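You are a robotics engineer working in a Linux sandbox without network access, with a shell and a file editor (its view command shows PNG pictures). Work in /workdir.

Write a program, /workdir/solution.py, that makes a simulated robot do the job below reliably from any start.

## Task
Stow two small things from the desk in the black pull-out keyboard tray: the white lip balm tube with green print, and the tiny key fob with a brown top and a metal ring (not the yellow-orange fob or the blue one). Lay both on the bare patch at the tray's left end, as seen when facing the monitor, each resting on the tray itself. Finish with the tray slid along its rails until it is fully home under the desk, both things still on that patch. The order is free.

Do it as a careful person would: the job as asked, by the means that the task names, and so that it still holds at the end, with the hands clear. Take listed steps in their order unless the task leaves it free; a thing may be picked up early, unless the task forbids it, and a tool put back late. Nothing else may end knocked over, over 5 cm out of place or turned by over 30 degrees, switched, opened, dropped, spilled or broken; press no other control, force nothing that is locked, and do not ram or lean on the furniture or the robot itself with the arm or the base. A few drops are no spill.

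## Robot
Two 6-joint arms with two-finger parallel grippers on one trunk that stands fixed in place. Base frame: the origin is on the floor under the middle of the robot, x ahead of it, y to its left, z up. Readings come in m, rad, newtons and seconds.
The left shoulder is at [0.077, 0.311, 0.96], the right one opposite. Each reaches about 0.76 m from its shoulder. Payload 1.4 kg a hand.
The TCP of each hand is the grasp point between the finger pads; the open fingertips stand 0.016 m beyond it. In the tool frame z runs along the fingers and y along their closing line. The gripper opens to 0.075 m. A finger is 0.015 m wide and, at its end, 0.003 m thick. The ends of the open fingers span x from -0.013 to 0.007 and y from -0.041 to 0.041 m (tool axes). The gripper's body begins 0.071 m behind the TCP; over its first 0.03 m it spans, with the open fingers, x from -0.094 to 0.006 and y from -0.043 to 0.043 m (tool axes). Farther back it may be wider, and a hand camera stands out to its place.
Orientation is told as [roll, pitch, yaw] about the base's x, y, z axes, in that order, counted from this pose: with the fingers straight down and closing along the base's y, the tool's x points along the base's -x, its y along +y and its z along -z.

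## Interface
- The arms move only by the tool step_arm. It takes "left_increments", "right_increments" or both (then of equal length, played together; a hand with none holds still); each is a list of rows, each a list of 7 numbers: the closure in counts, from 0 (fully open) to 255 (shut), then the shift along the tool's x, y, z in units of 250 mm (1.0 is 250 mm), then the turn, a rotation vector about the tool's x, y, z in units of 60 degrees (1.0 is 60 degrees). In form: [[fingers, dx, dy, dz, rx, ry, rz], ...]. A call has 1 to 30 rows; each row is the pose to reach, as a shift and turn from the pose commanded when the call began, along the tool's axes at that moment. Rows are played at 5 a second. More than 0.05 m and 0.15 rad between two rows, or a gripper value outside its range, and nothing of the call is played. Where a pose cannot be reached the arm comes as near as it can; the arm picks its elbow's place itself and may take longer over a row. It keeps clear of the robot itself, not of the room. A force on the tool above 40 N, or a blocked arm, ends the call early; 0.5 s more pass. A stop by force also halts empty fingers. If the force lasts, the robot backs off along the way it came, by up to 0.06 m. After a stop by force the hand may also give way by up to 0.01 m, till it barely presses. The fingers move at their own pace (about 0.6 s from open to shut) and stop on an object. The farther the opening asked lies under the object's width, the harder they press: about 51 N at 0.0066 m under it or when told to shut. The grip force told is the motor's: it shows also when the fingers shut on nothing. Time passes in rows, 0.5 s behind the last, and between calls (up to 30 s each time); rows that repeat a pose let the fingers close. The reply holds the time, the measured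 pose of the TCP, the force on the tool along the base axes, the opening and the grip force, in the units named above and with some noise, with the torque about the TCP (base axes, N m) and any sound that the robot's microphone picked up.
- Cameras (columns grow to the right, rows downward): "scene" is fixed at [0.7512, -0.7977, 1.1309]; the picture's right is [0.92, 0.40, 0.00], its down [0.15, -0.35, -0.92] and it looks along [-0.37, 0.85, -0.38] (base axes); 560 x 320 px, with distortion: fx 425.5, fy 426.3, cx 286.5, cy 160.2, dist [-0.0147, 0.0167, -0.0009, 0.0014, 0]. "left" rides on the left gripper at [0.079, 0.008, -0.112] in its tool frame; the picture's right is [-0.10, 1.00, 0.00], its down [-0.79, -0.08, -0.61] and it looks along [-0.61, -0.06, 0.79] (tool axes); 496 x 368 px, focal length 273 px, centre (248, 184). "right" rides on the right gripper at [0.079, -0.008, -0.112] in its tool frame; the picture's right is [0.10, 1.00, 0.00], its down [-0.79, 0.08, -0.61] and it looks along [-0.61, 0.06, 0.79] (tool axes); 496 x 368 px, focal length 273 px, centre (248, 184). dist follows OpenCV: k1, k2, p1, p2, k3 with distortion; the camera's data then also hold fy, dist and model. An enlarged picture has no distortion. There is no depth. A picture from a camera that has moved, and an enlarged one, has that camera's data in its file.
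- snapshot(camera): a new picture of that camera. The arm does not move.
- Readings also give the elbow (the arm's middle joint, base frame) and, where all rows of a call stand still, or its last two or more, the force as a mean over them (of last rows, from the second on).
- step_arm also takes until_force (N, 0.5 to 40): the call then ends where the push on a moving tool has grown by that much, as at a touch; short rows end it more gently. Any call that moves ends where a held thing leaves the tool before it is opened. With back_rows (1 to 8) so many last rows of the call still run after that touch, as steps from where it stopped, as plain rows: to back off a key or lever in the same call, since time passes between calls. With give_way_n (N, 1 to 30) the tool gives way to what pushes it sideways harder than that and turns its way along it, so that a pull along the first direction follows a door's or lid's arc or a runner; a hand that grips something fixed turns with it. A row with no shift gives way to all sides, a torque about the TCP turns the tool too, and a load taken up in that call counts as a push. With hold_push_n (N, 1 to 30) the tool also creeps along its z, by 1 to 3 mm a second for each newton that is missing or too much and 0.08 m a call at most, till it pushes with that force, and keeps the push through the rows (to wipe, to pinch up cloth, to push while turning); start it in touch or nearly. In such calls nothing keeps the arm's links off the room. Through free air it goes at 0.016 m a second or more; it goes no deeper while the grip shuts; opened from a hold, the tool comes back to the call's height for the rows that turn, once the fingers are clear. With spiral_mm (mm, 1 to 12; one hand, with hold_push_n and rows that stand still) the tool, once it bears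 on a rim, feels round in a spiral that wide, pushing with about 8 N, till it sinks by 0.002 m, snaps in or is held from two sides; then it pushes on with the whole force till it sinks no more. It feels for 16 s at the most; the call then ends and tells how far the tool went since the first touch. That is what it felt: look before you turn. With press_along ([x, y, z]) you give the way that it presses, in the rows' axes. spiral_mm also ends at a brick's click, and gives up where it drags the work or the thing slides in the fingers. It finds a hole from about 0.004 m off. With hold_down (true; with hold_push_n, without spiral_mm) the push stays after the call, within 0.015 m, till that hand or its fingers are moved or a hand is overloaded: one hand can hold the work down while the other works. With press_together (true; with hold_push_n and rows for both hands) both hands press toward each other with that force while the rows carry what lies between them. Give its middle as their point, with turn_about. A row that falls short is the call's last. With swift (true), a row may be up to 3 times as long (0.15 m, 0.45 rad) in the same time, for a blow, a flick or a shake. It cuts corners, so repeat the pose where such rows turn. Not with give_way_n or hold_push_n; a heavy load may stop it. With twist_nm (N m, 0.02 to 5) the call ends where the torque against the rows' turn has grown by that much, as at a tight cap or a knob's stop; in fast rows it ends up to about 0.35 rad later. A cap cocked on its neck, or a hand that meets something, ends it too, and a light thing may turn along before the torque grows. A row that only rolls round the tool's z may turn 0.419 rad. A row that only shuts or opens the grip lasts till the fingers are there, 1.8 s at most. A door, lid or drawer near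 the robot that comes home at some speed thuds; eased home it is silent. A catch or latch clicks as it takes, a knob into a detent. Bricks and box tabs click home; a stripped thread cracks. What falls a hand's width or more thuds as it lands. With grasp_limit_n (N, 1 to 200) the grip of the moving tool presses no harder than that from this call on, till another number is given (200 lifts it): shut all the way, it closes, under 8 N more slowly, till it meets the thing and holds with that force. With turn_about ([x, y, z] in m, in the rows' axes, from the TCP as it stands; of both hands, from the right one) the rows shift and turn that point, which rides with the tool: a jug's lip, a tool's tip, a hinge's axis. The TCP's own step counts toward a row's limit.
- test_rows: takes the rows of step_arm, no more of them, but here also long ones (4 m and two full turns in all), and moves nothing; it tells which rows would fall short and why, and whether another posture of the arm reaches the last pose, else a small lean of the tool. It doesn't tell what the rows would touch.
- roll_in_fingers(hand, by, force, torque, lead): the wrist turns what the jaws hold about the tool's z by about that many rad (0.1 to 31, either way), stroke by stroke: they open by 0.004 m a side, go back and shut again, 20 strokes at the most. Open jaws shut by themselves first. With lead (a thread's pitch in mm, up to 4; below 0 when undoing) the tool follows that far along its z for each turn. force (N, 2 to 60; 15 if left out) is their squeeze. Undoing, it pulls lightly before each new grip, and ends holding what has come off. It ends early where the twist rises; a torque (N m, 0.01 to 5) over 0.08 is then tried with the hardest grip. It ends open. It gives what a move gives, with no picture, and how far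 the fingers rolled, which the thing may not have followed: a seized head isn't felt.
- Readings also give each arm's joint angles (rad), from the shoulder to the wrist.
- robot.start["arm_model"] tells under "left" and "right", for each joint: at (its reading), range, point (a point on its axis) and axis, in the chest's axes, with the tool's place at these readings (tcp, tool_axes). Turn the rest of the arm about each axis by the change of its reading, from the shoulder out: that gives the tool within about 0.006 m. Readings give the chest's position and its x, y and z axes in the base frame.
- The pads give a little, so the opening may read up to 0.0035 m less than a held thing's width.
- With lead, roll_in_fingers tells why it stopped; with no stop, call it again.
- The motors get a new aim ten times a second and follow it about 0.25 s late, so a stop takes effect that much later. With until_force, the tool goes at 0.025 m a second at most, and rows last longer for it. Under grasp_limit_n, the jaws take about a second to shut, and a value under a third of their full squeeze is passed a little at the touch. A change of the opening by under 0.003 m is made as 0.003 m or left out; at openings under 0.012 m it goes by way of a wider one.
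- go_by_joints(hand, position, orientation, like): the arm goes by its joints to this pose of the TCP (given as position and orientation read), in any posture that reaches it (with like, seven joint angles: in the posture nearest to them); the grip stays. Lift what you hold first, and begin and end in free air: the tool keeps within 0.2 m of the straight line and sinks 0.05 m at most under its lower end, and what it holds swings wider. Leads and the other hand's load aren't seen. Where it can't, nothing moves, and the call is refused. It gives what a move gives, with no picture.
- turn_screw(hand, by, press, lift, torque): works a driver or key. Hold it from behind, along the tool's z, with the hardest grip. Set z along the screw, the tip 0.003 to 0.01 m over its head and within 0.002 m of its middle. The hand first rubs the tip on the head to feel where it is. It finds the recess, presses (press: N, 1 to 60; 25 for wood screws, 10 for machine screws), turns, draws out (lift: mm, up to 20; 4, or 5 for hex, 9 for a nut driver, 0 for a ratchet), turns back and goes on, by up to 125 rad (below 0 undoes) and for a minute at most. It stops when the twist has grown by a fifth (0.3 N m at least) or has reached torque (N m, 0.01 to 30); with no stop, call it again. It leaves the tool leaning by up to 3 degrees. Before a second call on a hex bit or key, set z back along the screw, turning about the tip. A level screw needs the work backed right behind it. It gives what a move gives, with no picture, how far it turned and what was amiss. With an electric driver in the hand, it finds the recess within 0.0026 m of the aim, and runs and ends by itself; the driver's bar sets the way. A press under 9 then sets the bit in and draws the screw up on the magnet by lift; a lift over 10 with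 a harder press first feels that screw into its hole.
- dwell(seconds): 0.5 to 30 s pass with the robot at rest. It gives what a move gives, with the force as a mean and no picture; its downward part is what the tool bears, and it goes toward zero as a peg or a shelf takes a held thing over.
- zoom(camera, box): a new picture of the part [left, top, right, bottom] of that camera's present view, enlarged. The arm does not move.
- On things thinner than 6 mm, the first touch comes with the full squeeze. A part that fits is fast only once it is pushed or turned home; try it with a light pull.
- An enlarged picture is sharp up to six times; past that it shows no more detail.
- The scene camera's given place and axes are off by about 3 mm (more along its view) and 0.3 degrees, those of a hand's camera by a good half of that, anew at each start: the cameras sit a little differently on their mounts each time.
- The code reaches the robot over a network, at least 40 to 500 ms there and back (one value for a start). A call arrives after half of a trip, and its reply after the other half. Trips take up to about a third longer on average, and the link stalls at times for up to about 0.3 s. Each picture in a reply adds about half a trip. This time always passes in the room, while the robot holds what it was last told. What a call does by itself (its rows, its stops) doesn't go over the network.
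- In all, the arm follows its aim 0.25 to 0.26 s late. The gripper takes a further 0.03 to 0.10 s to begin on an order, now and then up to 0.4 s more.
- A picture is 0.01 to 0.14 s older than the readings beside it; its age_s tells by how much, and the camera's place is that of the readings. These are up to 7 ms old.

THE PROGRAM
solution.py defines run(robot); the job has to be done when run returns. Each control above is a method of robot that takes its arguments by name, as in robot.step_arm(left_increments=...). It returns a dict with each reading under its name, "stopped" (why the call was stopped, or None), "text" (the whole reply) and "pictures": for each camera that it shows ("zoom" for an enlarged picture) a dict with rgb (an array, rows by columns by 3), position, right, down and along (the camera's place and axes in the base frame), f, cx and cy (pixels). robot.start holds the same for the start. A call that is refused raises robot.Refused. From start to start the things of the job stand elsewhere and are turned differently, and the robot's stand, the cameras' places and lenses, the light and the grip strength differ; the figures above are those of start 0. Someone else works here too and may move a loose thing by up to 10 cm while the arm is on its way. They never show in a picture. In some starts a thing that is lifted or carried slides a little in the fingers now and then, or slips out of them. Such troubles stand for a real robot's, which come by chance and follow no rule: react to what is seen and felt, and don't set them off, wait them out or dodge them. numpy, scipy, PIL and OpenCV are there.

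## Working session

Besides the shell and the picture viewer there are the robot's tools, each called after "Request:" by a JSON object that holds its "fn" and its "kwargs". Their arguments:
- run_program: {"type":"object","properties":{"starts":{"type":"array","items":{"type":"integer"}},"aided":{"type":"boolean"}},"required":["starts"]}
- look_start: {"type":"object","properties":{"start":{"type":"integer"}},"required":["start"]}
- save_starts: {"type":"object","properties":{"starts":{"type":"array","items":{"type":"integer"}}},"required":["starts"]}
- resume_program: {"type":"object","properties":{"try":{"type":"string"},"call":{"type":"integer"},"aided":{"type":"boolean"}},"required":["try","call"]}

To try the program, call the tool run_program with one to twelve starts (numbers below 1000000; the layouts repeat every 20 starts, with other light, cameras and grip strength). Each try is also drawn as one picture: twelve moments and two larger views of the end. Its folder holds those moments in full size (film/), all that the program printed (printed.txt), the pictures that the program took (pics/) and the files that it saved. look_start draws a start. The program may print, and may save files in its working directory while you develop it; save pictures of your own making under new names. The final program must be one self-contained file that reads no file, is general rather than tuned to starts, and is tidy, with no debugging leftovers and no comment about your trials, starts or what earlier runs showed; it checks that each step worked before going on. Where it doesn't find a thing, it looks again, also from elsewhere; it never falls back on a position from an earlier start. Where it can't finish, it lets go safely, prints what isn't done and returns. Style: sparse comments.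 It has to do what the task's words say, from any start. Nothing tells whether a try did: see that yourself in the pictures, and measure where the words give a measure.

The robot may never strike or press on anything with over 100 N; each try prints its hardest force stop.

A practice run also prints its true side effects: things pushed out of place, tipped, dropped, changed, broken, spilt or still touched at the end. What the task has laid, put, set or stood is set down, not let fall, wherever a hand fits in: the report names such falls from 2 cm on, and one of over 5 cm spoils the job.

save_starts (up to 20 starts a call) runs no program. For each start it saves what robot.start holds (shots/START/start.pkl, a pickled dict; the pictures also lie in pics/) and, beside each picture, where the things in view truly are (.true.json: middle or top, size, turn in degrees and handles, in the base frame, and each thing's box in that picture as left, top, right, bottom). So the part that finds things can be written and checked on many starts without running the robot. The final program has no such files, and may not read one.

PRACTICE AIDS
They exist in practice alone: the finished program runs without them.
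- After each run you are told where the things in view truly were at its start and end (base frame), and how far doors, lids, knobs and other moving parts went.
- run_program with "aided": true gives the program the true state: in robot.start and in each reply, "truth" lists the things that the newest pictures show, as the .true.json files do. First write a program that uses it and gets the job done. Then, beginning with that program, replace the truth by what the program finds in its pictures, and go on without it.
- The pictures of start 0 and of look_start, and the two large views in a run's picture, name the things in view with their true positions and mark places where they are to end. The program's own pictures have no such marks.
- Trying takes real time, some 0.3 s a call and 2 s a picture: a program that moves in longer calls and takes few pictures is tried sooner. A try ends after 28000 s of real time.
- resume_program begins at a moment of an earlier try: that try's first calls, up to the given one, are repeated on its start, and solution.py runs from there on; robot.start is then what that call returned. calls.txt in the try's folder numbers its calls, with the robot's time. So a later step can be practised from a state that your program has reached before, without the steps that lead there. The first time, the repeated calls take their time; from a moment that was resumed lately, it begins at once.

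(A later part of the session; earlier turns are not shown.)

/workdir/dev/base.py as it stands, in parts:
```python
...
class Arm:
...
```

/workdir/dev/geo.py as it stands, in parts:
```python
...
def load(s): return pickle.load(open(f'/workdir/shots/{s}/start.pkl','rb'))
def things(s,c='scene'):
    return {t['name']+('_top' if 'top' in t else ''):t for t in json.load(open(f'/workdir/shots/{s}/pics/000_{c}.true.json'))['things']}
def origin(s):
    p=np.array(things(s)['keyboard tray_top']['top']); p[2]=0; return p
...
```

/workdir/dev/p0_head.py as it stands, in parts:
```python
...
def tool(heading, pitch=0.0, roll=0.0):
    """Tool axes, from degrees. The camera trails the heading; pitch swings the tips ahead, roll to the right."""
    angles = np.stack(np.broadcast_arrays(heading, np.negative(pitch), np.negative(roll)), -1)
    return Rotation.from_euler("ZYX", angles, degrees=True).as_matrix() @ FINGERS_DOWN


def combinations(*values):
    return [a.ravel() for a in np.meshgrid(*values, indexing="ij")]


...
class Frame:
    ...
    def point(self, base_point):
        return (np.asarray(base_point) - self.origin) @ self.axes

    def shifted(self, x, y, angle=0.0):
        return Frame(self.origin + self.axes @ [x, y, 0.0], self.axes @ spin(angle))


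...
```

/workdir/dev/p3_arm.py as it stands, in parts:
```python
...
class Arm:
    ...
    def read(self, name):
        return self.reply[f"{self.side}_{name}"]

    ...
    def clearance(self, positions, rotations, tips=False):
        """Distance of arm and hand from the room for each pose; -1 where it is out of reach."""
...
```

```bash
cd /workdir; cat dev/p2_things.py dev/p3_arm.py
```

```text
# ---------------------------------------------------------------- finding the things

def ramp(value, zero, one):
    return np.clip((value - zero) / (one - zero), 0, 1).astype(np.float32)


def block(half, z0, z1):
    return np.array([(x, y, z) for x in (-half, half) for y in (-half, half) for z in (z0, z1)])


def circle(radius, count=16):
    angles = np.linspace(0, 2 * np.pi, count, endpoint=False)
    return radius * np.cos(angles), radius * np.sin(angles)


@dataclass
class Sighting:
    x: float
    y: float
    angle: float
    level: float
    score: float

    @property
    def xy(self):
        return np.array([self.x, self.y])

    @property
    def in_tray(self):
        return self.level < (DESK_TOP + TRAY_TOP) / 2

    def place(self, points):
        return points @ spin(self.angle).T + [self.x, self.y, self.level]


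class Crop:
    """The picture round a point, at a fixed scale, for fitting outlines."""
    CELL, SIZE = 0.0006, 240

    def __init__(self, view, point):
        self.view = view
        self.scale = ((point - view.position) @ view.axes[:, 2]) / (view.focal[0] * self.CELL)
        self.offset = self.SIZE / 2 - self.scale * view.pixels(point)
        warp = np.column_stack([self.scale * np.eye(2), self.offset])
        smooth = cv2.GaussianBlur(view.rgb, (0, 0), max(0.5, 0.5 / self.scale))
        self.rgb = cv2.warpAffine(smooth, warp, (self.SIZE, self.SIZE))

    def pixels(self, points):
        return self.view.pixels(points) * self.scale + self.offset

    def outline(self, parts, seen):
        mask = np.zeros((self.SIZE, self.SIZE), np.uint8)
        for part in parts:
            hull = cv2.convexHull(np.round(self.pixels(seen.place(part)) * 16).astype(np.int32))
            cv2.fillConvexPoly(mask, hull, 255, cv2.LINE_AA, 4)
        return mask.astype(np.float32) / 255

    def fit(self, measure, parts, guesses):
        """The pose whose outline covers the measure best, scored by its contrast with the rim."""
        level, gain = guesses[0].level, measure - 0.5
        unit = np.array([0.002, 0.002, 0.12])

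        def cost(pose):
            return -float((self.outline(parts, Sighting(*pose * unit, level, 0.0)) * gain).sum())

        starts = sorted((np.array([g.x, g.y, g.angle]) / unit for g in guesses), key=cost)[:3]
        best = min((minimize(cost, s, method="Nelder-Mead",
                             options={"initial_simplex": s + np.eye(4, 3), "xatol": 0.05, "fatol": 0.5})
                    for s in starts), key=lambda result: result.fun)
        seen = Sighting(*best.x * unit, level, 0.0)
        inside = self.outline(parts, seen)
        rim = cv2.dilate(inside, np.ones((17, 17))) - cv2.dilate(inside, np.ones((5, 5)))
        seen.score = (inside * measure).sum() / (inside.sum() + 1) - (rim * measure).sum() / (rim.sum() + 1)
        return seen


class Thing:
    WIDTH = 0.016

    def find(self, view, level, area):
        """The best sighting on a surface at this height, within (x0, x1, y0, y1), or None."""
        marks = (self.mark(cv2.GaussianBlur(view.rgb, (0, 0), 0.7)) > 0.5).astype(np.uint8)
        _, _, stats, centres = cv2.connectedComponentsWithStats(marks)
        seeds = []
        for count, centre in zip(stats[1:, cv2.CC_STAT_AREA], centres[1:]):
            point = view.on_level(centre, level + self.WIDTH / 2)
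            size = count * (((point - view.position) @ view.axes[:, 2]) / view.focal[0]) ** 2
            if area[0] < point[0] < area[1] and area[2] < point[1] < area[3] and self.MARK[0] < size < self.MARK[1]:
                seeds.append((size, point))
        seeds.sort(key=lambda seed: -seed[0])
        found = [self.examine(Crop(view, point), point, level) for _, point in seeds[:6]]
        best = max(found, key=lambda seen: seen.score, default=None)
        return best if best and best.score > 0.55 else None


class Fob(Thing):
    """A brown cube with a button on top; its x points to the ring, from which a cord runs to -y."""
    name = "key fob"
    MARK = (1.0e-4, 8e-4)
    PARTS = [block(0.0067, 0.0005, 0.0105), block(0.0036, 0.0105, 0.0165)]
    TAIL = np.array([(0.0115 + x, y, 0.002) for x, y in zip(*circle(0.0045, 8))]
                    + [(0.016 + 0.006 * s, -0.003 - 0.026 * s, 0.001) for s in np.linspace(0, 1, 12)])
    FOOT = np.array([(x, y, 0.0) for x in (-0.008, 0.028) for y in (-0.03, 0.008)])

    @staticmethod
    def mark(rgb):
        red, green, blue = np.moveaxis(rgb, -1, 0) + 1
        return ramp(blue / red, 0.52, 0.36) * ramp(green / red, 0.86, 0.78) * ramp(green / red, 0.3, 0.38) * ramp(red, 15, 25)

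    def examine(self, crop, point, level):
        guesses = [Sighting(*point[:2], angle, level, 0.0) for angle in np.radians(np.arange(0, 90, 15))]
        seen = crop.fit(self.mark(crop.rgb), self.PARTS, guesses)
        shade = np.log(crop.rgb[..., 0] + 20)
        thin = cv2.morphologyEx(shade, cv2.MORPH_TOPHAT if seen.in_tray else cv2.MORPH_BLACKHAT, np.ones((7, 7)))
        body = cv2.dilate(crop.outline(self.PARTS, seen), np.ones((7, 7)))
        thin = cv2.dilate(np.minimum(thin, 0.3) * (1 - body), np.ones((9, 9)))

        def tail(angle):
            at = crop.pixels(Sighting(seen.x, seen.y, angle, level, 0.0).place(self.TAIL))
            column, row = np.clip(np.round(at).astype(int), 0, crop.SIZE - 1).T
            return thin[row, column].mean()

        seen.angle = max(seen.angle + np.arange(4) * np.pi / 2, key=tail)
        return seen


class Balm(Thing):
    """A white tube; its x points to the end with the green band."""
    name = "lip balm"
    MARK = (1.2e-5, 4e-4)
    BAND = 0.023
    PARTS = [np.array([(x, y, 0.008 + z) for x in (-0.033, 0.033) for y, z in zip(*circle(0.008))])]
    FOOT = np.array([(x, y, 0.0) for x in (-0.033, 0.033) for y in (-0.008, 0.008)])

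    @staticmethod
    def mark(rgb):
        red, green, blue = np.moveaxis(rgb, -1, 0) + 8
        return ramp((green - red) / (green + red), 0.07, 0.15) * ramp(green / blue, 0.88, 0.96) * ramp(green, 45, 65)

    def examine(self, crop, point, level):
        guesses = [Sighting(*(point - self.BAND * spin(angle)[:, 0])[:2], angle, level, 0.0)
                   for angle in np.radians(np.arange(0, 360, 8))]
        red, green, blue = np.moveaxis(crop.rgb, -1, 0) + 1
        if guesses[0].in_tray:
            dark = np.median(red[red > 2])
            white = ramp(red, dark + 0.25 * (np.percentile(red, 98) - dark), dark + 0.55 * (np.percentile(red, 98) - dark))
        else:
            cool = (blue - red) / (blue + red)
            wood = woodness(crop.rgb) > 0.7
            tint, bright = (np.median(cool[wood]), np.median(green[wood])) if wood.any() else (0.0, 255.0)
            white = ramp(cool - tint, 0.02, 0.08) * ramp(green / bright, 0.5, 0.65)
        return crop.fit(np.maximum(white, self.mark(crop.rgb)), self.PARTS, guesses)


# ---------------------------------------------------------------- reach and clearance

# Boxes to keep clear of: (x0, x1, y0, y1, z0, z1).
ROOM = np.array([
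    (DESK_LEFT, 1.0, DESK_FRONT, 0.8, DESK_TOP - 0.026, DESK_TOP),
    (CLAMP_X - 0.025, CLAMP_X + 0.025, DESK_FRONT - 0.006, 0.145, 0.61, DESK_TOP + 0.005),
    (BOARD_LEFT, 0.7, 0.095, 0.2, DESK_TOP, 0.75),
    (BOARD_LEFT, 0.7, 0.2, 0.5, DESK_TOP, 0.81),
    (-0.145, 0.0, 0.275, 0.365, DESK_TOP, 0.724),  # remote control
    (-0.43, -0.315, 0.35, 0.535, DESK_TOP, 0.745),  # microphone: foot, pole, boom
    (-0.405, -0.345, 0.385, 0.47, DESK_TOP, 1.0),
    (-0.41, -0.355, 0.275, 0.7, 0.985, 1.025),
    (-0.215, -0.06, 0.475, 0.7, DESK_TOP, 0.97),  # speaker
    (TRAY_LEFT, 0.62, TRAY_FRONT, 0.21, TRAY_TOP - 0.02, TRAY_TOP),
    (KEYBOARD_LEFT, 0.43, -0.08, 0.06, TRAY_TOP, 0.606),
])
# The robot's own shoulder plate and column, in the base frame.
TRUNK = np.array([(-0.2, 0.16, -0.5, 0.5, 0.79, 0.86), (-0.1, 0.08, -0.08, 0.08, 0.0, 1.4)])
# Balls (x, y, z, radius) round the hand without its fingertips, in the tool's frame.
HAND = np.array(
    [(x, y, z, 0.012) for x in (-0.082, -0.044, -0.005) for y in (-0.04, 0.0, 0.04) for z in (-0.067, -0.092)]
    + [(-0.044, 0.0, z, 0.036) for z in (-0.125, -0.165)]
    + [(0.079, 0.0, -0.112, 0.02), (0.035, 0.0, -0.12, 0.01)]
    + [(x, y, z, 0.006) for x, z in ((0.0, -0.025), (-0.03, -0.025), (-0.05, -0.045)) for y in (-0.03, 0.03)])
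FINGERTIPS = np.array([(0.0, y, 0.004, 0.012) for y in (-0.02, 0.02)])
# Poses are those of this point between the pads, in the tool's frame. It rests this high when the tips touch.
PINCH = np.array([-0.001, 0.0, 0.010])
PINCH_HEIGHT = 0.007
OPEN, AJAR, SHUT = 0.075, 0.042, 0.0


def box_distance(points, boxes):
    beyond = np.maximum(boxes[:, 0::2] - points[..., None, :], points[..., None, :] - boxes[:, 1::2])
    return (np.linalg.norm(np.maximum(beyond, 0), axis=-1) + np.minimum(beyond.max(-1), 0)).min(-1)


def between(a, b, shares):
    """Poses at these shares of the straight way from a to b."""
    share = shares[:, None]
    return a[0] + share * (b[0] - a[0]), turn(share * rotvec(b[1] @ a[1].T)) @ a[1]


class Chain:
    """An arm's kinematics, for many poses at once, in the base frame."""

    def __init__(self, start, side):
        model = start["arm_model"][side]
        chest, axes = np.array(start["chest position"]), np.array(start["chest axes"])
        self.at = np.array(model["at"])
        self.low, self.high = np.array(model["range"]).T
        self.points = chest + np.array(model["point"]) @ axes
        self.axes = np.array(model["axis"]) @ axes
        self.tcp = chest + np.array(model["tcp"]) @ axes
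        self.tool = (np.array(model["tool_axes"]) @ axes).T

    def forward(self, joints):
        """TCP, tool axes, and each joint's point and axis."""
        rot, shift = np.tile(np.eye(3), (len(joints), 1, 1)), np.zeros((len(joints), 3))
        points, axes = [], []
        for point, axis, change in zip(self.points, self.axes, (joints - self.at).T):
            points.append(rot @ point + shift)
            axes.append(rot @ axis)
            rot = rot @ turn(change[:, None] * axis)
            shift = points[-1] - rot @ point
        return rot @ self.tcp + shift, rot @ self.tool, np.stack(points, 1), np.stack(axes, 1)

    def solve(self, positions, rotations):
        """Joint points and whether each pose is reached, away from the limits and the stretched elbow."""
        spare = np.minimum(0.06, (self.high - self.low) / 2)
        low, high = self.low + spare, self.high - spare
        low[3] = 0.5
        joints = np.tile([self.at[0], 1.0, 0.0, 1.5, 0.0, np.pi / 2, 0.0], (len(positions), 1))
        for _ in range(25):
            tcp, rot, points, axes = self.forward(joints)
            error = np.hstack([positions - tcp, 0.2 * rotvec(rotations @ rot.transpose(0, 2, 1))])
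            jacobian = np.concatenate([np.cross(axes, tcp[:, None] - points), 0.2 * axes], -1)
            step = np.linalg.solve(jacobian @ jacobian.transpose(0, 2, 1) + 1e-4 * np.eye(7), jacobian @ error[..., None])
            joints = np.clip(joints + np.clip(step[..., 0], -0.4, 0.4), low, high)
        return points, np.linalg.norm(error, axis=1) < 0.001


class Arm:
    """One arm. A pose is (position of the pinch point, tool axes) in the desk's frame."""

    def __init__(self, robot, side, frame):
        self.robot, self.side, self.frame = robot, side, frame
        self.chain = Chain(robot.start, side)
        self.reply = robot.start
        self.command = self.measured()
        self.opening = OPEN

    def read(self, name):
        return self.reply[f"{self.side}_{name}"]

    def measured(self):
        return np.array(self.read("position")), Rotation.from_euler("xyz", self.read("orientation")).as_matrix() @ FINGERS_DOWN

    def from_base(self, tcp, rot):
        return self.frame.point(tcp + rot @ PINCH), self.frame.axes.T @ rot

    def to_base(self, position, rot):
        rot = self.frame.axes @ rot
        return position @ self.frame.axes.T + self.frame.origin - rot @ PINCH, rot

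    @property
    def pose(self):
        return self.from_base(*self.measured())

    @property
    def aim(self):
        return self.from_base(*self.command)

    @property
    def force(self):
        return np.array(self.read("force")) @ self.frame.axes

    @property
    def width(self):
        return self.read("gripper_width")

    def clearance(self, positions, rotations, tips=False):
        """Distance of arm and hand from the room for each pose; -1 where it is out of reach."""
        tcp, rot = self.to_base(positions, rotations)
        joints, reached = self.chain.solve(tcp, rot)
        hand = np.vstack([HAND, FINGERTIPS]) if tips else HAND
        forearm = [joints[:, 3] + share * (joints[:, 4] - joints[:, 3]) for share in np.linspace(0, 1, 6)]
        balls = np.concatenate([tcp[:, None] + hand[:, :3] @ rot.transpose(0, 2, 1), np.stack(forearm + [joints[:, 5]], 1)], 1)
        radii = np.append(hand[:, 3], np.full(7, 0.042))
        distance = np.minimum(box_distance(self.frame.point(balls), ROOM), box_distance(balls, TRUNK))
        return np.where(reached, (distance - radii).min(1), -1.0)

    def play(self, positions, rotations, openings=None, **options):
        """Command these poses, five a second. False if the robot stopped early."""
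        tcp, rot = self.to_base(positions, rotations)
        openings = np.full(len(tcp), self.opening) if openings is None else openings
        for first in range(0, len(tcp), 30):
            part = slice(first, first + 30)
            origin, axes = self.command
            rows = np.column_stack([255 * (1 - openings[part] / OPEN), (tcp[part] - origin) @ axes / 0.25,
                                    rotvec(axes.T @ rot[part]) / (np.pi / 3)])
            self.reply = self.robot.step_arm(**{f"{self.side}_increments": rows.tolist()}, **options)
            if self.reply["stopped"]:
                self.command = self.measured()
                return False
            self.command = tcp[part][-1], rot[part][-1]
        return True

    def move(self, goal, speed=0.12):
        """Take the command to the goal along a straight line, easing in and out."""
        start = self.aim
        seconds = max(np.linalg.norm(goal[0] - start[0]) / speed, np.linalg.norm(rotvec(goal[1] @ start[1].T)) / 0.45)
        count = int(np.ceil(seconds * 7.5 + 0.01))
        share = np.arange(1, count + 1) / count
        return self.play(*between(start, goal, share * share * (3 - 2 * share)))

    def shift(self, offset, speed=0.08):
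        position, rot = self.aim
        return self.move((position + offset, rot), speed)

    def settle(self, goal, tolerance=0.002):
        """The joints are soft: command past the goal till the readings agree with it."""
        for _ in range(6):
            (position, rot), (aimed, aimed_rot) = self.pose, self.aim
            error, twist = goal[0] - position, goal[1] @ rot.T
            if np.abs(error).max() < tolerance and np.linalg.norm(rotvec(twist)) < 0.03:
                break
            if np.linalg.norm(aimed - position) > 0.03 or not self.move((aimed + error, twist @ aimed_rot), 0.06):
                return False
        return True

    def route(self, goal, area):
        """Waypoints of a clear way to the goal: straight, or by one or two poses in the area."""
        start = self.aim
        ends = self.clearance(np.array([start[0], goal[0]]), np.array([start[1], goal[1]]), tips=True)
        if ends[1] < 0.004:
            return None
        wanted = 0.03 if ends[0] < -0.5 else min(0.03, ends.min() - 0.003)

        def room(a, b):
            pairs = [between(p, q, np.linspace(0.07, 0.93, 13)) for p, q in zip(a, b)]
            return self.clearance(*map(np.concatenate, zip(*pairs)), tips=True).reshape(len(pairs), -1).min(1)

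        def length(a, b):
            return np.linalg.norm(a[0] - b[0]) + 0.1 * np.linalg.norm(rotvec(a[1] @ b[1].T))

        direct = room([start], [goal])[0]
        if direct >= wanted:
            return [goal]
        random = np.random.default_rng(0)
        places = random.uniform(area[0::2], area[1::2], (1500, 3))
        outward = places - self.frame.point(self.chain.points[0])
        headings = np.degrees(np.arctan2(outward[:, 1], outward[:, 0])) + random.uniform(-100, 100, len(places))
        rotations = tool(headings, random.uniform(-5, 50, len(places)), random.uniform(-20, 20, len(places)))
        free = np.flatnonzero(self.clearance(places, rotations, tips=True) >= wanted)
        vias = sorted(((places[i], rotations[i]) for i in free), key=lambda via: length(start, via) + length(via, goal))[:200]
        ways = [(direct, [goal])]
        if vias:
            out, home = room([start] * len(vias), vias), room(vias, [goal] * len(vias))
            ways += [(min(a, b), [via, goal]) for a, b, via in zip(out, home, vias)]
            if max(way[0] for way in ways) < wanted:
                best_out, best_home = (np.argsort(-np.minimum(side, wanted), kind="stable")[:12] for side in (out, home))
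                first, second = combinations(best_out, best_home)
                link = room([vias[i] for i in first], [vias[i] for i in second])
                ways += [(min(out[i], c, home[j]), [vias[i], vias[j], goal]) for i, j, c in zip(first, second, link)]
        best, way = max(ways, key=lambda way: min(way[0], wanted))
        return way if best >= min(wanted, 0.008) else None

    def travel(self, goal, area=(-0.6, 0.1, -0.3, 0.3, 0.76, 1.12), speed=0.15):
        way = self.route(goal, area)
        return way is not None and all(self.move(pose, speed) for pose in way)

    def set_opening(self, opening, rows=2, **options):
        position, rot = self.aim
        openings = np.append(np.linspace(min(self.width, OPEN), opening, rows)[1:], opening)
        self.opening = opening
        return self.play(np.tile(position, (rows, 1)), np.tile(rot, (rows, 1, 1)), openings, **options)

    def touch_down(self, lowest):
        """Go on down in small steps till the tool stops following. False if nothing is met."""
        heights = [self.pose[0][2]]
        while heights[-1] > lowest and len(heights) < 25:
            if not self.shift(-0.003 * UP):
                return False
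            heights.append(self.pose[0][2])
            if len(heights) > 2 and heights[-3] - heights[-1] < 0.0016 and self.force[2] > 2.5:
                return self.shift(0.003 * UP)
        return False

    def look(self, zoom=False):
        if zoom:
            return View(self.robot.zoom(camera=self.side, box=[128, 45, 368, 223])["pictures"]["zoom"], self.frame)
        return View(self.robot.snapshot(camera=self.side)["pictures"][self.side], self.frame)
```

```bash
cd /workdir; cat dev/geo.py dev/base.py dev/mont.py; cat dev/e3.py
```

```text
import numpy as np, cv2, pickle, json
U=np.array([1,-1,0])/2**.5; V=np.array([1,1,0])/2**.5; Z=np.array([0,0,1.])
def load(s): return pickle.load(open(f'/workdir/shots/{s}/start.pkl','rb'))
def things(s,c='scene'):
    return {t['name']+('_top' if 'top' in t else ''):t for t in json.load(open(f'/workdir/shots/{s}/pics/000_{c}.true.json'))['things']}
def origin(s):
    p=np.array(things(s)['keyboard tray_top']['top']); p[2]=0; return p
def proj(c,P):
    d=np.asarray(P,float)-c['position']; z=d@c['along']; x=d@c['right']/z; y=d@c['down']/z
    if 'dist' in c:
        k1,k2,p1,p2,k3=c['dist']; r=x*x+y*y; g=1+k1*r+k2*r*r+k3*r**3
        x,y=x*g+2*p1*x*y+p2*(r+2*x*x), y*g+p1*(r+2*y*y)+2*p2*x*y
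    return np.stack([c['cx']+c['f']*x,c['cy']+c.get('fy',c['f'])*y],-1)
def ortho(c,O,z,ur,vr,res):
    u,v=np.meshgrid(np.arange(ur[0],ur[1],res),np.arange(vr[1],vr[0],-res))
    px=proj(c,O+u[...,None]*U+v[...,None]*V+z*Z).astype(np.float32)-0.5
    return cv2.remap(c['rgb'],px[...,0],px[...,1],cv2.INTER_CUBIC)
def grid(im,ur,vr,res,st=0.05):
    im=im.copy()
    for u in np.arange(np.ceil(ur[0]/st)*st,ur[1],st):
        for v in np.arange(np.ceil(vr[0]/st)*st,vr[1],st):
            cv2.drawMarker(im,(int(round((u-ur[0])/res)),int(round((vr[1]-v)/res))),(255,0,0) if abs(u)+abs(v)>1e-6 else (0,255,0),0,5)
    return im
from scipy.spatial.transform import Rotation as Rot
from scipy.optimize import least_squares
DOWN=np.diag([-1.,1,-1])
def fk(m,q,chest=(0,0,0.96),pts=False):
    R=np.eye(3); t=np.zeros(3); P=[];A=[]
    for a,p,q0,qi in zip(m['axis'],m['point'],m['at'],q):
        a=np.array(a);p=np.array(p); P.append(R@p+t+chest); A.append(R@a)
        Ri=Rot.from_rotvec(a*(qi-q0)).as_matrix()
        t=t+R@(p-Ri@p); R=R@Ri
    out=R@np.array(m['tcp'])+t+chest, R@np.array(m['tool_axes']).T
    return out+(np.array(P),np.array(A)) if pts else out
def ik(m,p,R,q0=None):
    idx=[0,1,3,4,5,6]; rg=np.array(m['range'])[idx]
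    def full(x): q=np.zeros(7); q[idx]=x; return q
    def f(x):
        a,b=fk(m,full(x)); return np.r_[a-p,0.2*Rot.from_matrix(b@R.T).as_rotvec()]
    r=least_squares(f,np.array(m['at'] if q0 is None else q0)[idx],bounds=(rg[:,0],rg[:,1]))
    return full(r.x),np.linalg.norm(r.fun)
def ori(yaw,tilt=0,tdir=0):
    ax=np.array([np.sin(tdir),-np.cos(tdir),0])
    return Rot.from_rotvec(ax*tilt).as_matrix()@Rot.from_euler('z',yaw).as_matrix()@DOWN
def pose(r,h): return np.array(r[h+'_position']), Rot.from_euler('xyz',r[h+'_orientation']).as_matrix()@DOWN
import numpy as np, cv2, pickle
from scipy.spatial.transform import Rotation as Rot
DOWN = np.diag([-1.0, 1.0, -1.0])
LOG=[]
def rec(tag,r):
    LOG.append((tag,r)); return r
def dump():
    pickle.dump(LOG,open('log.pkl','wb'))
def pose(r,h):
    return np.array(r[h+'_position']), Rot.from_euler('xyz',r[h+'_orientation']).as_matrix()@DOWN
def ori(yaw,tilt=0,tdir=0):
    ax=np.array([np.sin(tdir),-np.cos(tdir),0])
    return Rot.from_rotvec(ax*tilt).as_matrix()@Rot.from_euler('z',yaw).as_matrix()@DOWN
class Arm:
    def __init__(s,robot,h):
        s.robot,s.h,s.r,s.grip=robot,h,robot.start,0
    @property
    def p(s): return pose(s.r,s.h)[0]
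    @property
    def R(s): return pose(s.r,s.h)[1]
    def go(s,p,R=None,step=0.03,tag='',hold=0,**kw):
        p0,R0=pose(s.r,s.h)
        d=R0.T@(np.array(p)-p0)
        w=np.zeros(3) if R is None else Rot.from_matrix(R0.T@R).as_rotvec()
        n=int(max(1,np.ceil(np.linalg.norm(d)/step),np.ceil(np.linalg.norm(w)/0.12)))
        n=min(n,30-hold)
        rows=[[s.grip,*(d*k/n/0.25),*(w*k/n/(np.pi/3))] for k in range(1,n+1)]
        rows+=[rows[-1]]*hold
        s.r=rec(tag,s.robot.step_arm(**{s.h+'_increments':[[float(x) for x in r] for r in rows]},**kw))
        e=np.zeros(3) if R is None else np.degrees(Rot.from_matrix(s.R@R.T).as_rotvec())
        print(tag,'t',s.r['clock'],'p',s.p,'err',np.round((s.p-p)*1000,1),np.round(e,1),'F',s.r[s.h+'_force'],'w',s.r[s.h+'_gripper_width'],s.r[s.h+'_finger_force'],s.r['stopped'],list(s.r['pictures']))
        return s.r
    def close(s,g,**kw):
        s.grip=g
        s.r=rec('grip',s.robot.step_arm(**{s.h+'_increments':[[g,0,0,0,0,0,0]]*2},**kw))
        print('grip',g,'t',s.r['clock'],s.p,s.r[s.h+'_force'],s.r[s.h+'_gripper_width'],s.r[s.h+'_finger_force'],s.r['stopped'])
def truth(r,name,key='centre'):
    t=r['truth']
    if isinstance(t,dict):
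        t=t.get('things',t)
    for x in t:
        if x['name']==name and key in x: return x
U=np.array([1,-1,0])/2**.5; V=np.array([1,1,0])/2**.5; Z=np.array([0,0,1.])
def proj(c,P):
    d=np.asarray(P,float)-c['position']; z=d@c['along']
    return np.array([c['cx']+c['f']*(d@c['right'])/z,c['cy']+c['f']*(d@c['down'])/z])
def zoom_at(robot,cam,c,P,w,tag='zoom'):
    H,W=c['rgb'].shape[:2]; h=w*H/W
    x,y=proj(c,P); x=np.clip(x,w/2,W-w/2); y=np.clip(y,h/2,H-h/2)
    return rec(tag,robot.zoom(camera=cam,box=[int(x-w/2),int(y-h/2),int(x+w/2),int(y+h/2)]))
import sys,cv2,numpy as np,glob
out=sys.argv[1]; cols=int(sys.argv[2]); sc=float(sys.argv[3]); fs=sys.argv[4:]
ims=[cv2.imread(f) for f in fs]
H=max(i.shape[0] for i in ims);W=max(i.shape[1] for i in ims)
t=[]
for f,i in zip(fs,ims):
    c=np.zeros((H,W,3),np.uint8); c[:i.shape[0],:i.shape[1]]=i
    c=cv2.resize(c,None,fx=sc,fy=sc,interpolation=cv2.INTER_AREA if sc<1 else cv2.INTER_CUBIC)
    cv2.putText(c,'/'.join(f.split('/')[-3::2])[-30:],(3,12),0,0.4,(0,255,255),1); t.append(c)
while len(t)%cols: t.append(t[0]*0)
cv2.imwrite(out,np.vstack([np.hstack(t[i:i+cols]) for i in range(0,len(t),cols)]))
def run(robot):
    s=robot.start; rec('start',s); sc=s['pictures']['scene']
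    L=Arm(robot,'left'); A=Arm(robot,'right')
    try:
        O=np.array(truth(s,'keyboard tray','top')['top']); O[2]=0
        D=lambda u,v,z: O+u*U+v*V+z*Z
        zoom_at(robot,'scene',sc,D(-0.03,-0.11,0.558),93)
        A.grip=255
        def at(v,z,p):
            R=ori(np.pi/4,np.radians(p),np.pi/4); return D(0.06,v,z)-0.016*R[:,2],R
        A.go(*at(-0.17,0.75,30),tag='a')
        A.go(*at(-0.16,0.56,40),tag='b')
        A.go(*at(-0.15,0.555,42),tag='b')
        rec('snap',robot.snapshot(camera='right'))
        rec('snap',robot.snapshot(camera='scene'))
        v=-0.15;p=42
        while v<0.20:
            v2=v+(0.015 if v<0.09 else 0.008); p2=np.interp(v2,[-0.15,-0.1,0.1],[42,45,72])
            a,Ra=at(v,0.555,p); b,Rb=at(v2,0.555,p2)
            d=Ra.T@(b-a)/0.25; w=Rot.from_matrix(Ra.T@Rb).as_rotvec()/(np.pi/3)
            A.r=rec('push',robot.step_arm(right_increments=[[255,*(d*k/3),*(w*k/3)] for k in (1,2,3)]))
            v,p=v2,p2
            tip=A.p+0.016*A.R[:,2]-O; F=np.array(A.r['right_force'])
            extra=[l for l in A.r['text'].split('\n') if not l.startswith(('left','right','chest','clock'))]
            print(f'cmd {v:.3f} tip {tip@U:.4f} {tip@V:.4f} {tip[2]:.4f} p {np.degrees(np.arccos(-A.R[2,2])):.0f}/{p:.0f} F {F@U:.0f} {F@V:.0f} {F[2]:.0f}',truth(A.r,'keyboard tray','now')['now'],A.r['stopped'],extra,[k for k in A.r if 'sound' in k])
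            if A.r['stopped'] or F@V<-30: break
        rec('snap',robot.snapshot(camera='scene'))
        zoom_at(robot,'scene',sc,D(0.03,0.1,0.6),160)
        rec('snap',robot.snapshot(camera='right'))
        A.go(*at(-0.05,0.57,50),tag='back')
        rec('snap',robot.snapshot(camera='right'))
        A.go(*at(-0.10,0.68,35),tag='back')
        rec('snap',robot.snapshot(camera='right'))
        zoom_at(robot,'scene',sc,D(0.03,0.1,0.6),160)
    finally:
        dump()
```

View /workdir/start0/pics/000_scene.png

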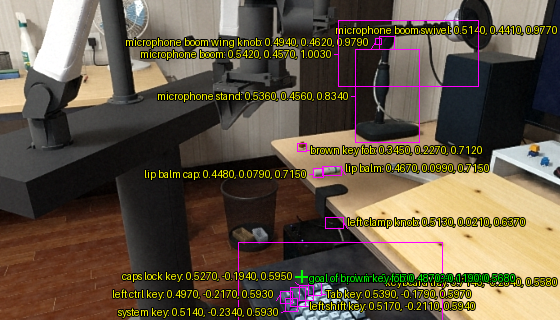

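View /workdir/runs/004_start4/film.png

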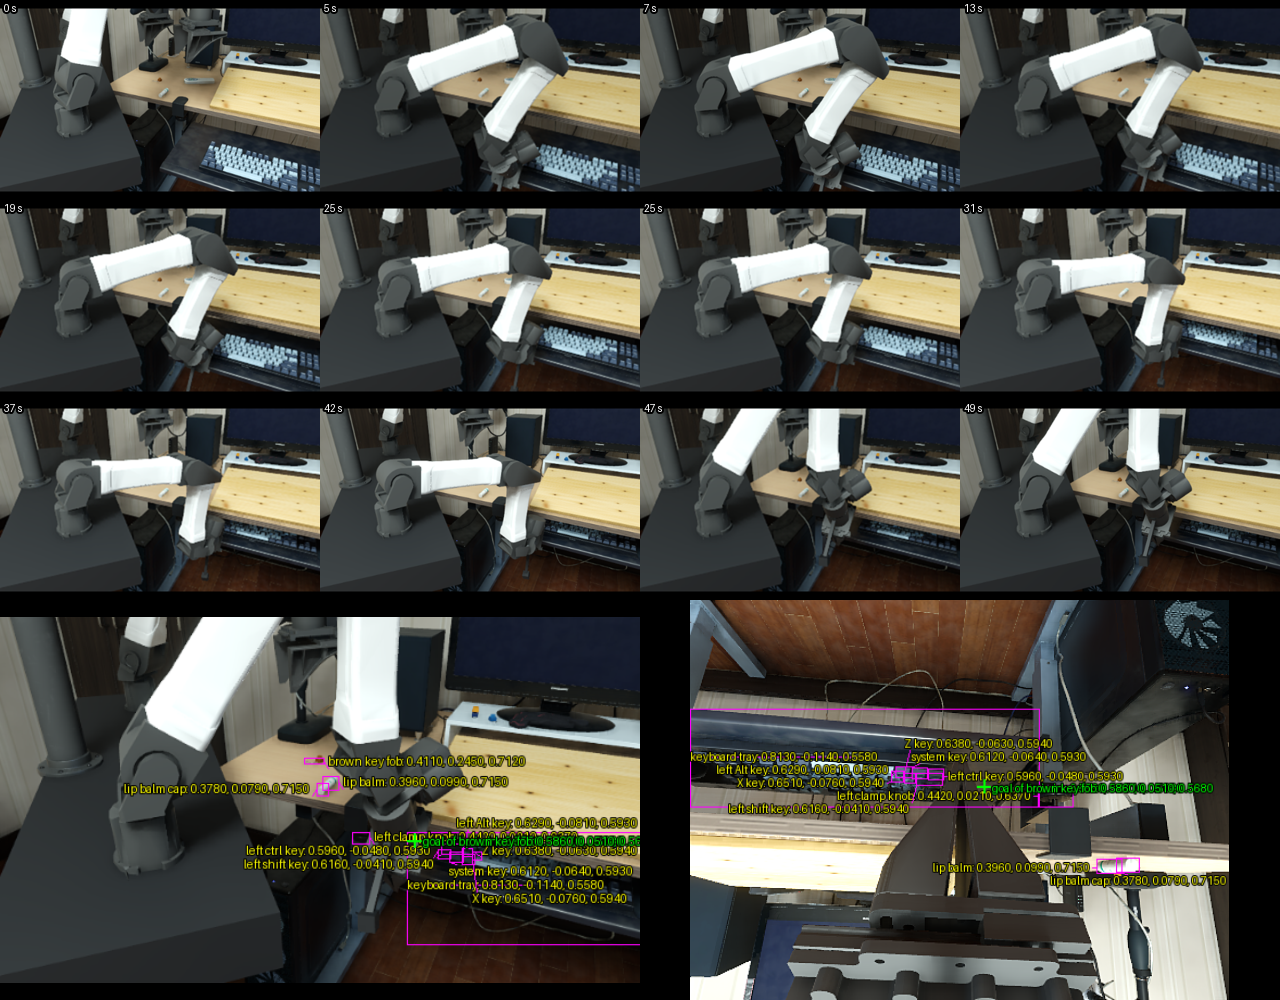

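```bash
cd /workdir; cat runs/004_start4/printed.txt | head -70; ls runs/*/pics | head -100; python -c "
import json
d=json.load(open('shots/0/pics/000_scene.true.json'))
for t in d['things']: print(t)
print([k for k in d])"
```

```text
a t 2.9 p [ 0.3336 -0.2879  0.7653] err [ 1.  -0.6  1.4] [-0.3 -0.3 -0.2] F [-1.4, 0.8, 3.2] w 0.0 35.1 None []
b t 5.3 p [ 0.336  -0.28    0.5708] err [-2.   1.8 -1.5] [-0.2  0.1  0.2] F [0.2, 1.8, 4.8] w 0.0 35.1 None []
b t 6.4 p [ 0.344  -0.2764  0.5674] err [-0.8 -1.3  0.5] [-0.1  0.3 -0. ] F [0.5, -0.5, 2.5] w 0.0 35.1 None []
cmd -0.135 tip 0.0614 -0.1349 0.5558 p 43/43 F 1 -1 3 0.24 None [] []
cmd -0.120 tip 0.0601 -0.1233 0.5555 p 44/44 F 3 -3 4 0.24 None [] []
cmd -0.105 tip 0.0601 -0.1210 0.5556 p 43/45 F 1 -13 12 0.2393 None [] []
cmd -0.090 tip 0.0598 -0.1118 0.5554 p 44/46 F 0 -14 16 0.2301 None [] []
cmd -0.075 tip 0.0595 -0.0967 0.5557 p 46/48 F 1 -14 16 0.2157 None [] []
cmd -0.060 tip 0.0595 -0.0791 0.5554 p 48/50 F 1 -14 16 0.199 None [] []
cmd -0.045 tip 0.0595 -0.0638 0.5555 p 51/52 F 1 -13 15 0.1839 None [] []
cmd -0.030 tip 0.0594 -0.0481 0.5551 p 53/54 F 1 -14 16 0.169 None [] []
cmd -0.015 tip 0.0592 -0.0335 0.5553 p 55/56 F 0 -14 15 0.1553 None [] []
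cmd -0.000 tip 0.0591 -0.0158 0.5553 p 57/58 F -1 -13 14 0.1379 None [] []
cmd 0.015 tip 0.0591 0.0008 0.5553 p 60/61 F 2 -13 14 0.1218 None [] []
cmd 0.030 tip 0.0592 0.0157 0.5555 p 62/63 F -1 -13 13 0.1077 None [] []
cmd 0.045 tip 0.0589 0.0308 0.5557 p 64/65 F 1 -13 13 0.093 None [] []
cmd 0.060 tip 0.0587 0.0464 0.5559 p 67/67 F -0 -13 12 0.078 None [] []
cmd 0.075 tip 0.0588 0.0618 0.5560 p 69/69 F -3 -14 15 0.063 None [] []
cmd 0.090 tip 0.0585 0.0782 0.5564 p 71/71 F -1 -14 12 0.0471 None [] []
cmd 0.105 tip 0.0582 0.0918 0.5568 p 72/72 F -1 -15 12 0.0341 None [] []
cmd 0.113 tip 0.0581 0.1005 0.5570 p 73/72 F -1 -14 12 0.0256 None [] []
cmd 0.121 tip 0.0578 0.1095 0.5573 p 73/72 F -0 -15 12 0.0166 None [] []
cmd 0.129 tip 0.0576 0.1170 0.5575 p 73/72 F -2 -15 13 0.0092 None [] []
cmd 0.137 tip 0.0576 0.1262 0.5576 p 73/72 F -2 -16 14 0.0001 None ['heard: thud'] []
cmd 0.145 tip 0.0575 0.1270 0.5574 p 73/72 F -5 -26 21 -0.0 None [] []
cmd 0.153 tip 0.0556 0.1262 0.5594 p 74/72 F -1 -3 2 -0.0 stopped in row 2 (right hand): the force on the tool passed its limit at 40 N (the readings are from after the stop); the commanded pose is now the measured one ['stops so far: 1, the hardest at 40 N', 'stopped in row 2 (right hand): the force on the tool passed its limit at 40 N (the readings are from after the stop); the commanded pose is now the measured one'] []
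back t 45.0 p [ 0.4115 -0.2008  0.5754] err [-2.9  4.6 -4.9] [-0.1  0.9 -0.6] F [-0.9, 1.9, -5.5] w 0.0 0.0 None []
back t 47.5 p [ 0.3829 -0.2398  0.6962] err [ 1.7 -1.2  3.1] [ 0.1 -0.7 -0.1] F [0.7, -0.4, -2.9] w 0.0 0.0 None []
runs/002_start4/pics:
000_left.json
000_left.png
000_right.json
000_right.png
000_scene.json
000_scene.png
001_zoom.json
001_zoom.png
002_zoom.json
002_zoom.png
008_left.json
008_left.png
011_zoom.json
011_zoom.png
014_zoom.json
014_zoom.png

runs/003_start14/pics:
000_left.json
000_left.png
000_right.json
000_right.png
000_scene.json
000_scene.png
005_zoom.json
005_zoom.png
006_zoom.json
006_zoom.png
010_zoom.json
010_zoom.png
011_zoom.json
011_zoom.png
028_left.json
028_left.png
029_zoom.json
029_zoom.png
037_left.json
037_left.png
040_left.json
040_left.png
044_left.json
044_left.png
058_scene.json
058_scene.png
060_left.json
060_left.png
062_left.json
062_left.png

runs/004_start4/pics:
000_left.json
000_left.png
000_right.json
000_right.png
000_scene.json
000_scene.png
001_zoom.json
001_zoom.png
006_right.json
006_right.png
007_scene.json
007_scene.png
036_scene.json
036_scene.png
037_zoom.json
037_zoom.png
038_right.json
038_right.png
040_right.json
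040_right.png
043_right.json
043_right.png
044_zoom.json
044_zoom.png
{'name': 'lip balm', 'centre': [0.467, 0.099, 0.715], 'size': [0.016, 0.016, 0.06], 'yaw': -45.0, 'tilt': 90, 'foot_top_z': [0.705, 0.725], 'box': [322, 166, 341, 175]}
{'name': 'keyboard tray', 'top': [0.487, -0.119, 0.568], 'size': [0.104, 0.18], 'yaw': -45.0}
{'name': 'brown key fob', 'centre': [0.345, 0.227, 0.712], 'size': [0.038, 0.035, 0.012], 'yaw': 57.0, 'tilt': 3, 'foot_top_z': [0.705, 0.719], 'box': [297, 143, 306, 151]}
{'name': 'keyboard tray', 'centre': [0.714, -0.284, 0.558], 'handles': [[0.409, -0.199, 0.558]], 'moves': 'slides', 'axis': [-0.71, -0.71, 0.0], 'now': 0.24, 'shut_open': [0.0, 0.24], 'box': [238, 242, 442, 324]}
{'name': 'microphone boom wing knob', 'centre': [0.494, 0.462, 0.979], 'handles': [[0.493, 0.462, 0.979]], 'moves': 'turns', 'axis': [-0.71, 0.71, 0.0], 'pivot': [0.514, 0.441, 0.979], 'now': 0.0, 'shut_open': [0.0, 90.0], 'box': [375, 38, 381, 44]}
{'name': 'microphone boom swivel', 'centre': [0.514, 0.441, 0.977], 'moves': 'turns', 'axis': [0.0, 0.0, 1.0], 'pivot': [0.514, 0.441, 0.961], 'now': -0.0, 'shut_open': [0.0, 60.0], 'box': [379, 36, 394, 49]}
{'name': 'microphone boom', 'centre': [0.542, 0.457, 1.003], 'handles': [[0.432, 0.368, 1.007]], 'moves': 'turns', 'axis': [0.71, -0.71, 0.0], 'pivot': [0.514, 0.441, 0.979], 'now': -0.0, 'shut_open': [0.0, 35.0], 'box': [338, 20, 478, 86]}
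{'name': 'lip balm cap', 'centre': [0.448, 0.079, 0.715], 'size': [0.017, 0.016, 0.021], 'yaw': -45.0, 'tilt': 90, 'foot_top_z': [0.705, 0.725], 'box': [313, 168, 323, 177]}
{'name': "brown key fob's button", 'centre': [0.342, 0.243, 0.72], 'handles': [[0.342, 0.243, 0.723]], 'moves': 'slides', 'axis': [0.05, -0.03, -1.0], 'now': -0.0, 'shut_open': [0.0, 0.004]}
{'name': 'microphone stand', 'centre': [0.536, 0.456, 0.834], 'size': [0.114, 0.184, 0.254], 'yaw': -45.0, 'tilt': 0, 'foot_top_z': [0.707, 0.961], 'box': [355, 49, 419, 142]}
{'name': 'left ctrl key', 'centre': [0.497, -0.217, 0.593], 'handles': [[0.497, -0.217, 0.598]], 'moves': 'slides', 'axis': [0.0, 0.0, -1.0], 'now': -0.0, 'shut_open': [0.0, 0.004], 'box': [280, 291, 292, 303]}
{'name': 'left clamp knob', 'centre': [0.513, 0.021, 0.637], 'handles': [[0.513, 0.021, 0.629]], 'moves': 'turns', 'axis': [0.0, 0.0, 1.0], 'pivot': [0.513, 0.021, 0.63], 'now': 0.0, 'shut_open': [0.0, 90.0], 'box': [325, 217, 343, 228]}
{'name': 'left shift key', 'centre': [0.517, -0.211, 0.594], 'handles': [[0.517, -0.211, 0.599]], 'moves': 'slides', 'axis': [0.0, 0.0, -1.0], 'now': -0.0, 'shut_open': [0.0, 0.004], 'box': [290, 287, 305, 306]}
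{'name': 'caps lock key', 'centre': [0.527, -0.194, 0.595], 'handles': [[0.527, -0.194, 0.6]], 'moves': 'slides', 'axis': [0.0, 0.0, -1.0], 'now': -0.0, 'shut_open': [0.0, 0.004], 'box': [299, 285, 313, 300]}
{'name': 'Tab key', 'centre': [0.539, -0.179, 0.597], 'handles': [[0.539, -0.179, 0.602]], 'moves': 'slides', 'axis': [0.0, 0.0, -1.0], 'now': -0.0, 'shut_open': [0.0, 0.004], 'box': [308, 282, 321, 295]}
{'name': 'system key', 'centre': [0.514, -0.234, 0.593], 'handles': [[0.513, -0.234, 0.598]], 'moves': 'slides', 'axis': [0.0, 0.0, -1.0], 'now': -0.0, 'shut_open': [0.0, 0.004], 'box': [285, 298, 297, 311]}
['time_s', 'things']
```

```bash
cd /workdir; cat > dev/lib.py <<'E'
import sys; sys.path.insert(0,'/workdir/dev')
import glob
for _f in sorted(glob.glob('/workdir/dev/p[0-4]_*.py')): exec(compile(open(_f).read(),_f,'exec'))
import geo
np.set_printoptions(precision=4,suppress=True,linewidth=160)
class Fake:
    class Refused(Exception): pass
    def __init__(s,n): s.start=geo.load(n)
def trueframe(n):
    O=geo.origin(n); return BASE.shifted(O[0],O[1],-np.pi/4)
E
cat > /tmp/t.py <<'E'
exec(open('/workdir/dev/lib.py').read())
import time
print(np.array(geo.load(0)['arm_model']['right']['range']))
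full=ROOM.copy(); ROOM=full[:-2]
for n in range(20):
    a=Arm(Fake(n),'right',trueframe(n))
    x,h,p,sp=combinations(np.arange(0,0.21,0.02),[70,80,90,100],np.arange(60,91,3),[0])
    R=tool(h,p)
    tip=np.stack([x,np.full(len(x),0.128),np.full(len(x),0.553)],1)
    t=time.time();c=a.clearance(tip-0.006*R[:,:,2],R); t=time.time()-t
    out=[]
    for hh in (90,80,70,100):
        m=np.where(h==hh,c,-2); i=m.argmax(); out.append(f'h{hh}: x{x[i]:.2f} p{p[i]} c{c[i]:.3f}')
    # start pitch range
    pp=np.arange(20,80,3); res=[]
    for xx in (0.02,0.1):
        R=tool(90,pp); c=a.clearance(np.array([xx,-0.155,0.553])-0.006*R[:,:,2],R); ok=pp[c>0.02]; res.append((ok.min(),ok.max()) if len(ok) else None)
    th=geo.things(n)
    f=trueframe(n)
    b=f.point(th["brown key fob's button"]['centre']) if "brown key fob's button" in th else None
    print(n,f.point(a.chain.points[0])[:2],out,res,round(t,2),b)
E
python /tmp/t.py
```

```text
[[-2.5831  3.0194]
 [-1.5359  2.0595]
 [ 0.      0.    ]
 [ 0.0349  3.0543]
 [-1.5359  1.5359]
 [ 0.0349  3.1067]
 [-2.0595  2.0595]]
0 [-0.1739 -0.4299] ['h90: x0.04 p84 c0.034', 'h80: x0.04 p84 c0.030', 'h70: x0.06 p84 c0.027', 'h100: x0.02 p84 c0.030'] [(np.int64(20), np.int64(62)), (np.int64(20), np.int64(77))] 0.12 [-0.3585  0.1534  0.72  ]
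1 [-0.1238 -0.4802] ['h90: x0.04 p81 c0.028', 'h80: x0.06 p81 c0.025', 'h70: x0.06 p81 c0.023', 'h100: x0.00 p81 c0.022'] [(np.int64(20), np.int64(53)), (np.int64(20), np.int64(68))] 0.1 [-0.3069  0.2291  0.72  ]
2 [-0.0735 -0.3803] ['h90: x0.16 p87 c0.039', 'h80: x0.18 p84 c0.030', 'h70: x0.20 p84 c0.027', 'h100: x0.14 p87 c0.035'] [(np.int64(20), np.int64(26)), (np.int64(20), np.int64(59))] 0.08 [-0.2058  0.2567  0.72  ]
3 [-0.1237 -0.48  ] ['h90: x0.04 p81 c0.028', 'h80: x0.06 p81 c0.025', 'h70: x0.06 p81 c0.023', 'h100: x0.00 p81 c0.022'] [(np.int64(20), np.int64(53)), (np.int64(20), np.int64(68))] 0.08 None
4 [-0.1239 -0.3799] ['h90: x0.12 p87 c0.039', 'h80: x0.14 p87 c0.035', 'h70: x0.16 p87 c0.032', 'h100: x0.08 p87 c0.035'] [(np.int64(20), np.int64(38)), (np.int64(20), np.int64(77))] 0.08 [-0.2468  0.2609  0.72  ]
5 [-0.174  -0.4299] ['h90: x0.04 p84 c0.034', 'h80: x0.04 p84 c0.030', 'h70: x0.06 p84 c0.027', 'h100: x0.02 p84 c0.030'] [(np.int64(20), np.int64(62)), (np.int64(20), np.int64(77))] 0.08 [-0.2256  0.1294  0.72  ]
6 [-0.123  -0.4297] ['h90: x0.04 p84 c0.034', 'h80: x0.06 p87 c0.035', 'h70: x0.06 p87 c0.032', 'h100: x0.06 p84 c0.030'] [(np.int64(20), np.int64(50)), (np.int64(20), np.int64(68))] 0.09 [-0.2249  0.1188  0.72  ]
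7 [-0.1239 -0.4802] ['h90: x0.04 p81 c0.028', 'h80: x0.06 p81 c0.025', 'h70: x0.06 p81 c0.023', 'h100: x0.00 p81 c0.022'] [(np.int64(20), np.int64(53)), (np.int64(20), np.int64(68))] 0.09 [-0.2341  0.2737  0.72  ]
8 [-0.1237 -0.3796] ['h90: x0.12 p87 c0.039', 'h80: x0.14 p87 c0.035', 'h70: x0.16 p87 c0.032', 'h100: x0.08 p87 c0.035'] [(np.int64(20), np.int64(38)), (np.int64(20), np.int64(77))] 0.08 [-0.244   0.1025  0.72  ]
9 [-0.0728 -0.48  ] ['h90: x0.02 p84 c0.028', 'h80: x0.04 p84 c0.030', 'h70: x0.06 p81 c0.023', 'h100: x0.04 p81 c0.025'] [(np.int64(20), np.int64(47)), (np.int64(20), np.int64(59))] 0.08 [-0.2291  0.1655  0.72  ]
10 [-0.0735 -0.43  ] ['h90: x0.08 p87 c0.039', 'h80: x0.10 p87 c0.035', 'h70: x0.10 p87 c0.032', 'h100: x0.04 p87 c0.035'] [(np.int64(20), np.int64(38)), (np.int64(20), np.int64(56))] 0.08 [-0.2355  0.2524  0.72  ]
11 [-0.0727 -0.4801] ['h90: x0.02 p84 c0.028', 'h80: x0.04 p84 c0.030', 'h70: x0.06 p81 c0.023', 'h100: x0.04 p81 c0.025'] [(np.int64(20), np.int64(47)), (np.int64(20), np.int64(59))] 0.08 [-0.3048  0.2595  0.72  ]
12 [-0.0735 -0.3806] ['h90: x0.16 p87 c0.039', 'h80: x0.20 p87 c0.035', 'h70: x0.20 p84 c0.027', 'h100: x0.14 p87 c0.035'] [(np.int64(20), np.int64(26)), (np.int64(20), np.int64(59))] 0.09 [-0.3019  0.2821  0.72  ]
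13 [-0.1231 -0.43  ] ['h90: x0.04 p84 c0.034', 'h80: x0.10 p84 c0.030', 'h70: x0.06 p87 c0.032', 'h100: x0.06 p84 c0.030'] [(np.int64(20), np.int64(50)), (np.int64(20), np.int64(68))] 0.09 None
14 [-0.174 -0.43 ] ['h90: x0.04 p84 c0.034', 'h80: x0.08 p84 c0.030', 'h70: x0.06 p84 c0.027', 'h100: x0.02 p84 c0.030'] [(np.int64(20), np.int64(62)), (np.int64(20), np.int64(77))] 0.08 [-0.2376  0.1584  0.72  ]
15 [-0.1231 -0.43  ] ['h90: x0.04 p84 c0.034', 'h80: x0.10 p84 c0.030', 'h70: x0.06 p87 c0.032', 'h100: x0.06 p84 c0.030'] [(np.int64(20), np.int64(50)), (np.int64(20), np.int64(68))] 0.08 [-0.2489  0.2517  0.72  ]
16 [-0.1237 -0.48  ] ['h90: x0.04 p81 c0.028', 'h80: x0.06 p81 c0.025', 'h70: x0.06 p81 c0.023', 'h100: x0.00 p81 c0.022'] [(np.int64(20), np.int64(53)), (np.int64(20), np.int64(68))] 0.08 [-0.3677  0.2517  0.72  ]
17 [-0.1737 -0.4298] ['h90: x0.04 p84 c0.034', 'h80: x0.04 p84 c0.030', 'h70: x0.06 p84 c0.027', 'h100: x0.02 p84 c0.030'] [(np.int64(20), np.int64(62)), (np.int64(20), np.int64(77))] 0.09 [-0.297   0.2489  0.72  ]
18 [-0.123  -0.4298] ['h90: x0.04 p84 c0.034', 'h80: x0.06 p87 c0.035', 'h70: x0.06 p87 c0.032', 'h100: x0.06 p84 c0.030'] [(np.int64(20), np.int64(50)), (np.int64(20), np.int64(68))] 0.08 [-0.3253  0.1683  0.72  ]
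19 [-0.123  -0.3803] ['h90: x0.12 p87 c0.039', 'h80: x0.14 p87 c0.035', 'h70: x0.16 p87 c0.032', 'h100: x0.08 p87 c0.035'] [(np.int64(20), np.int64(38)), (np.int64(20), np.int64(74))] 0.09 [-0.35    0.1747  0.72  ]
```

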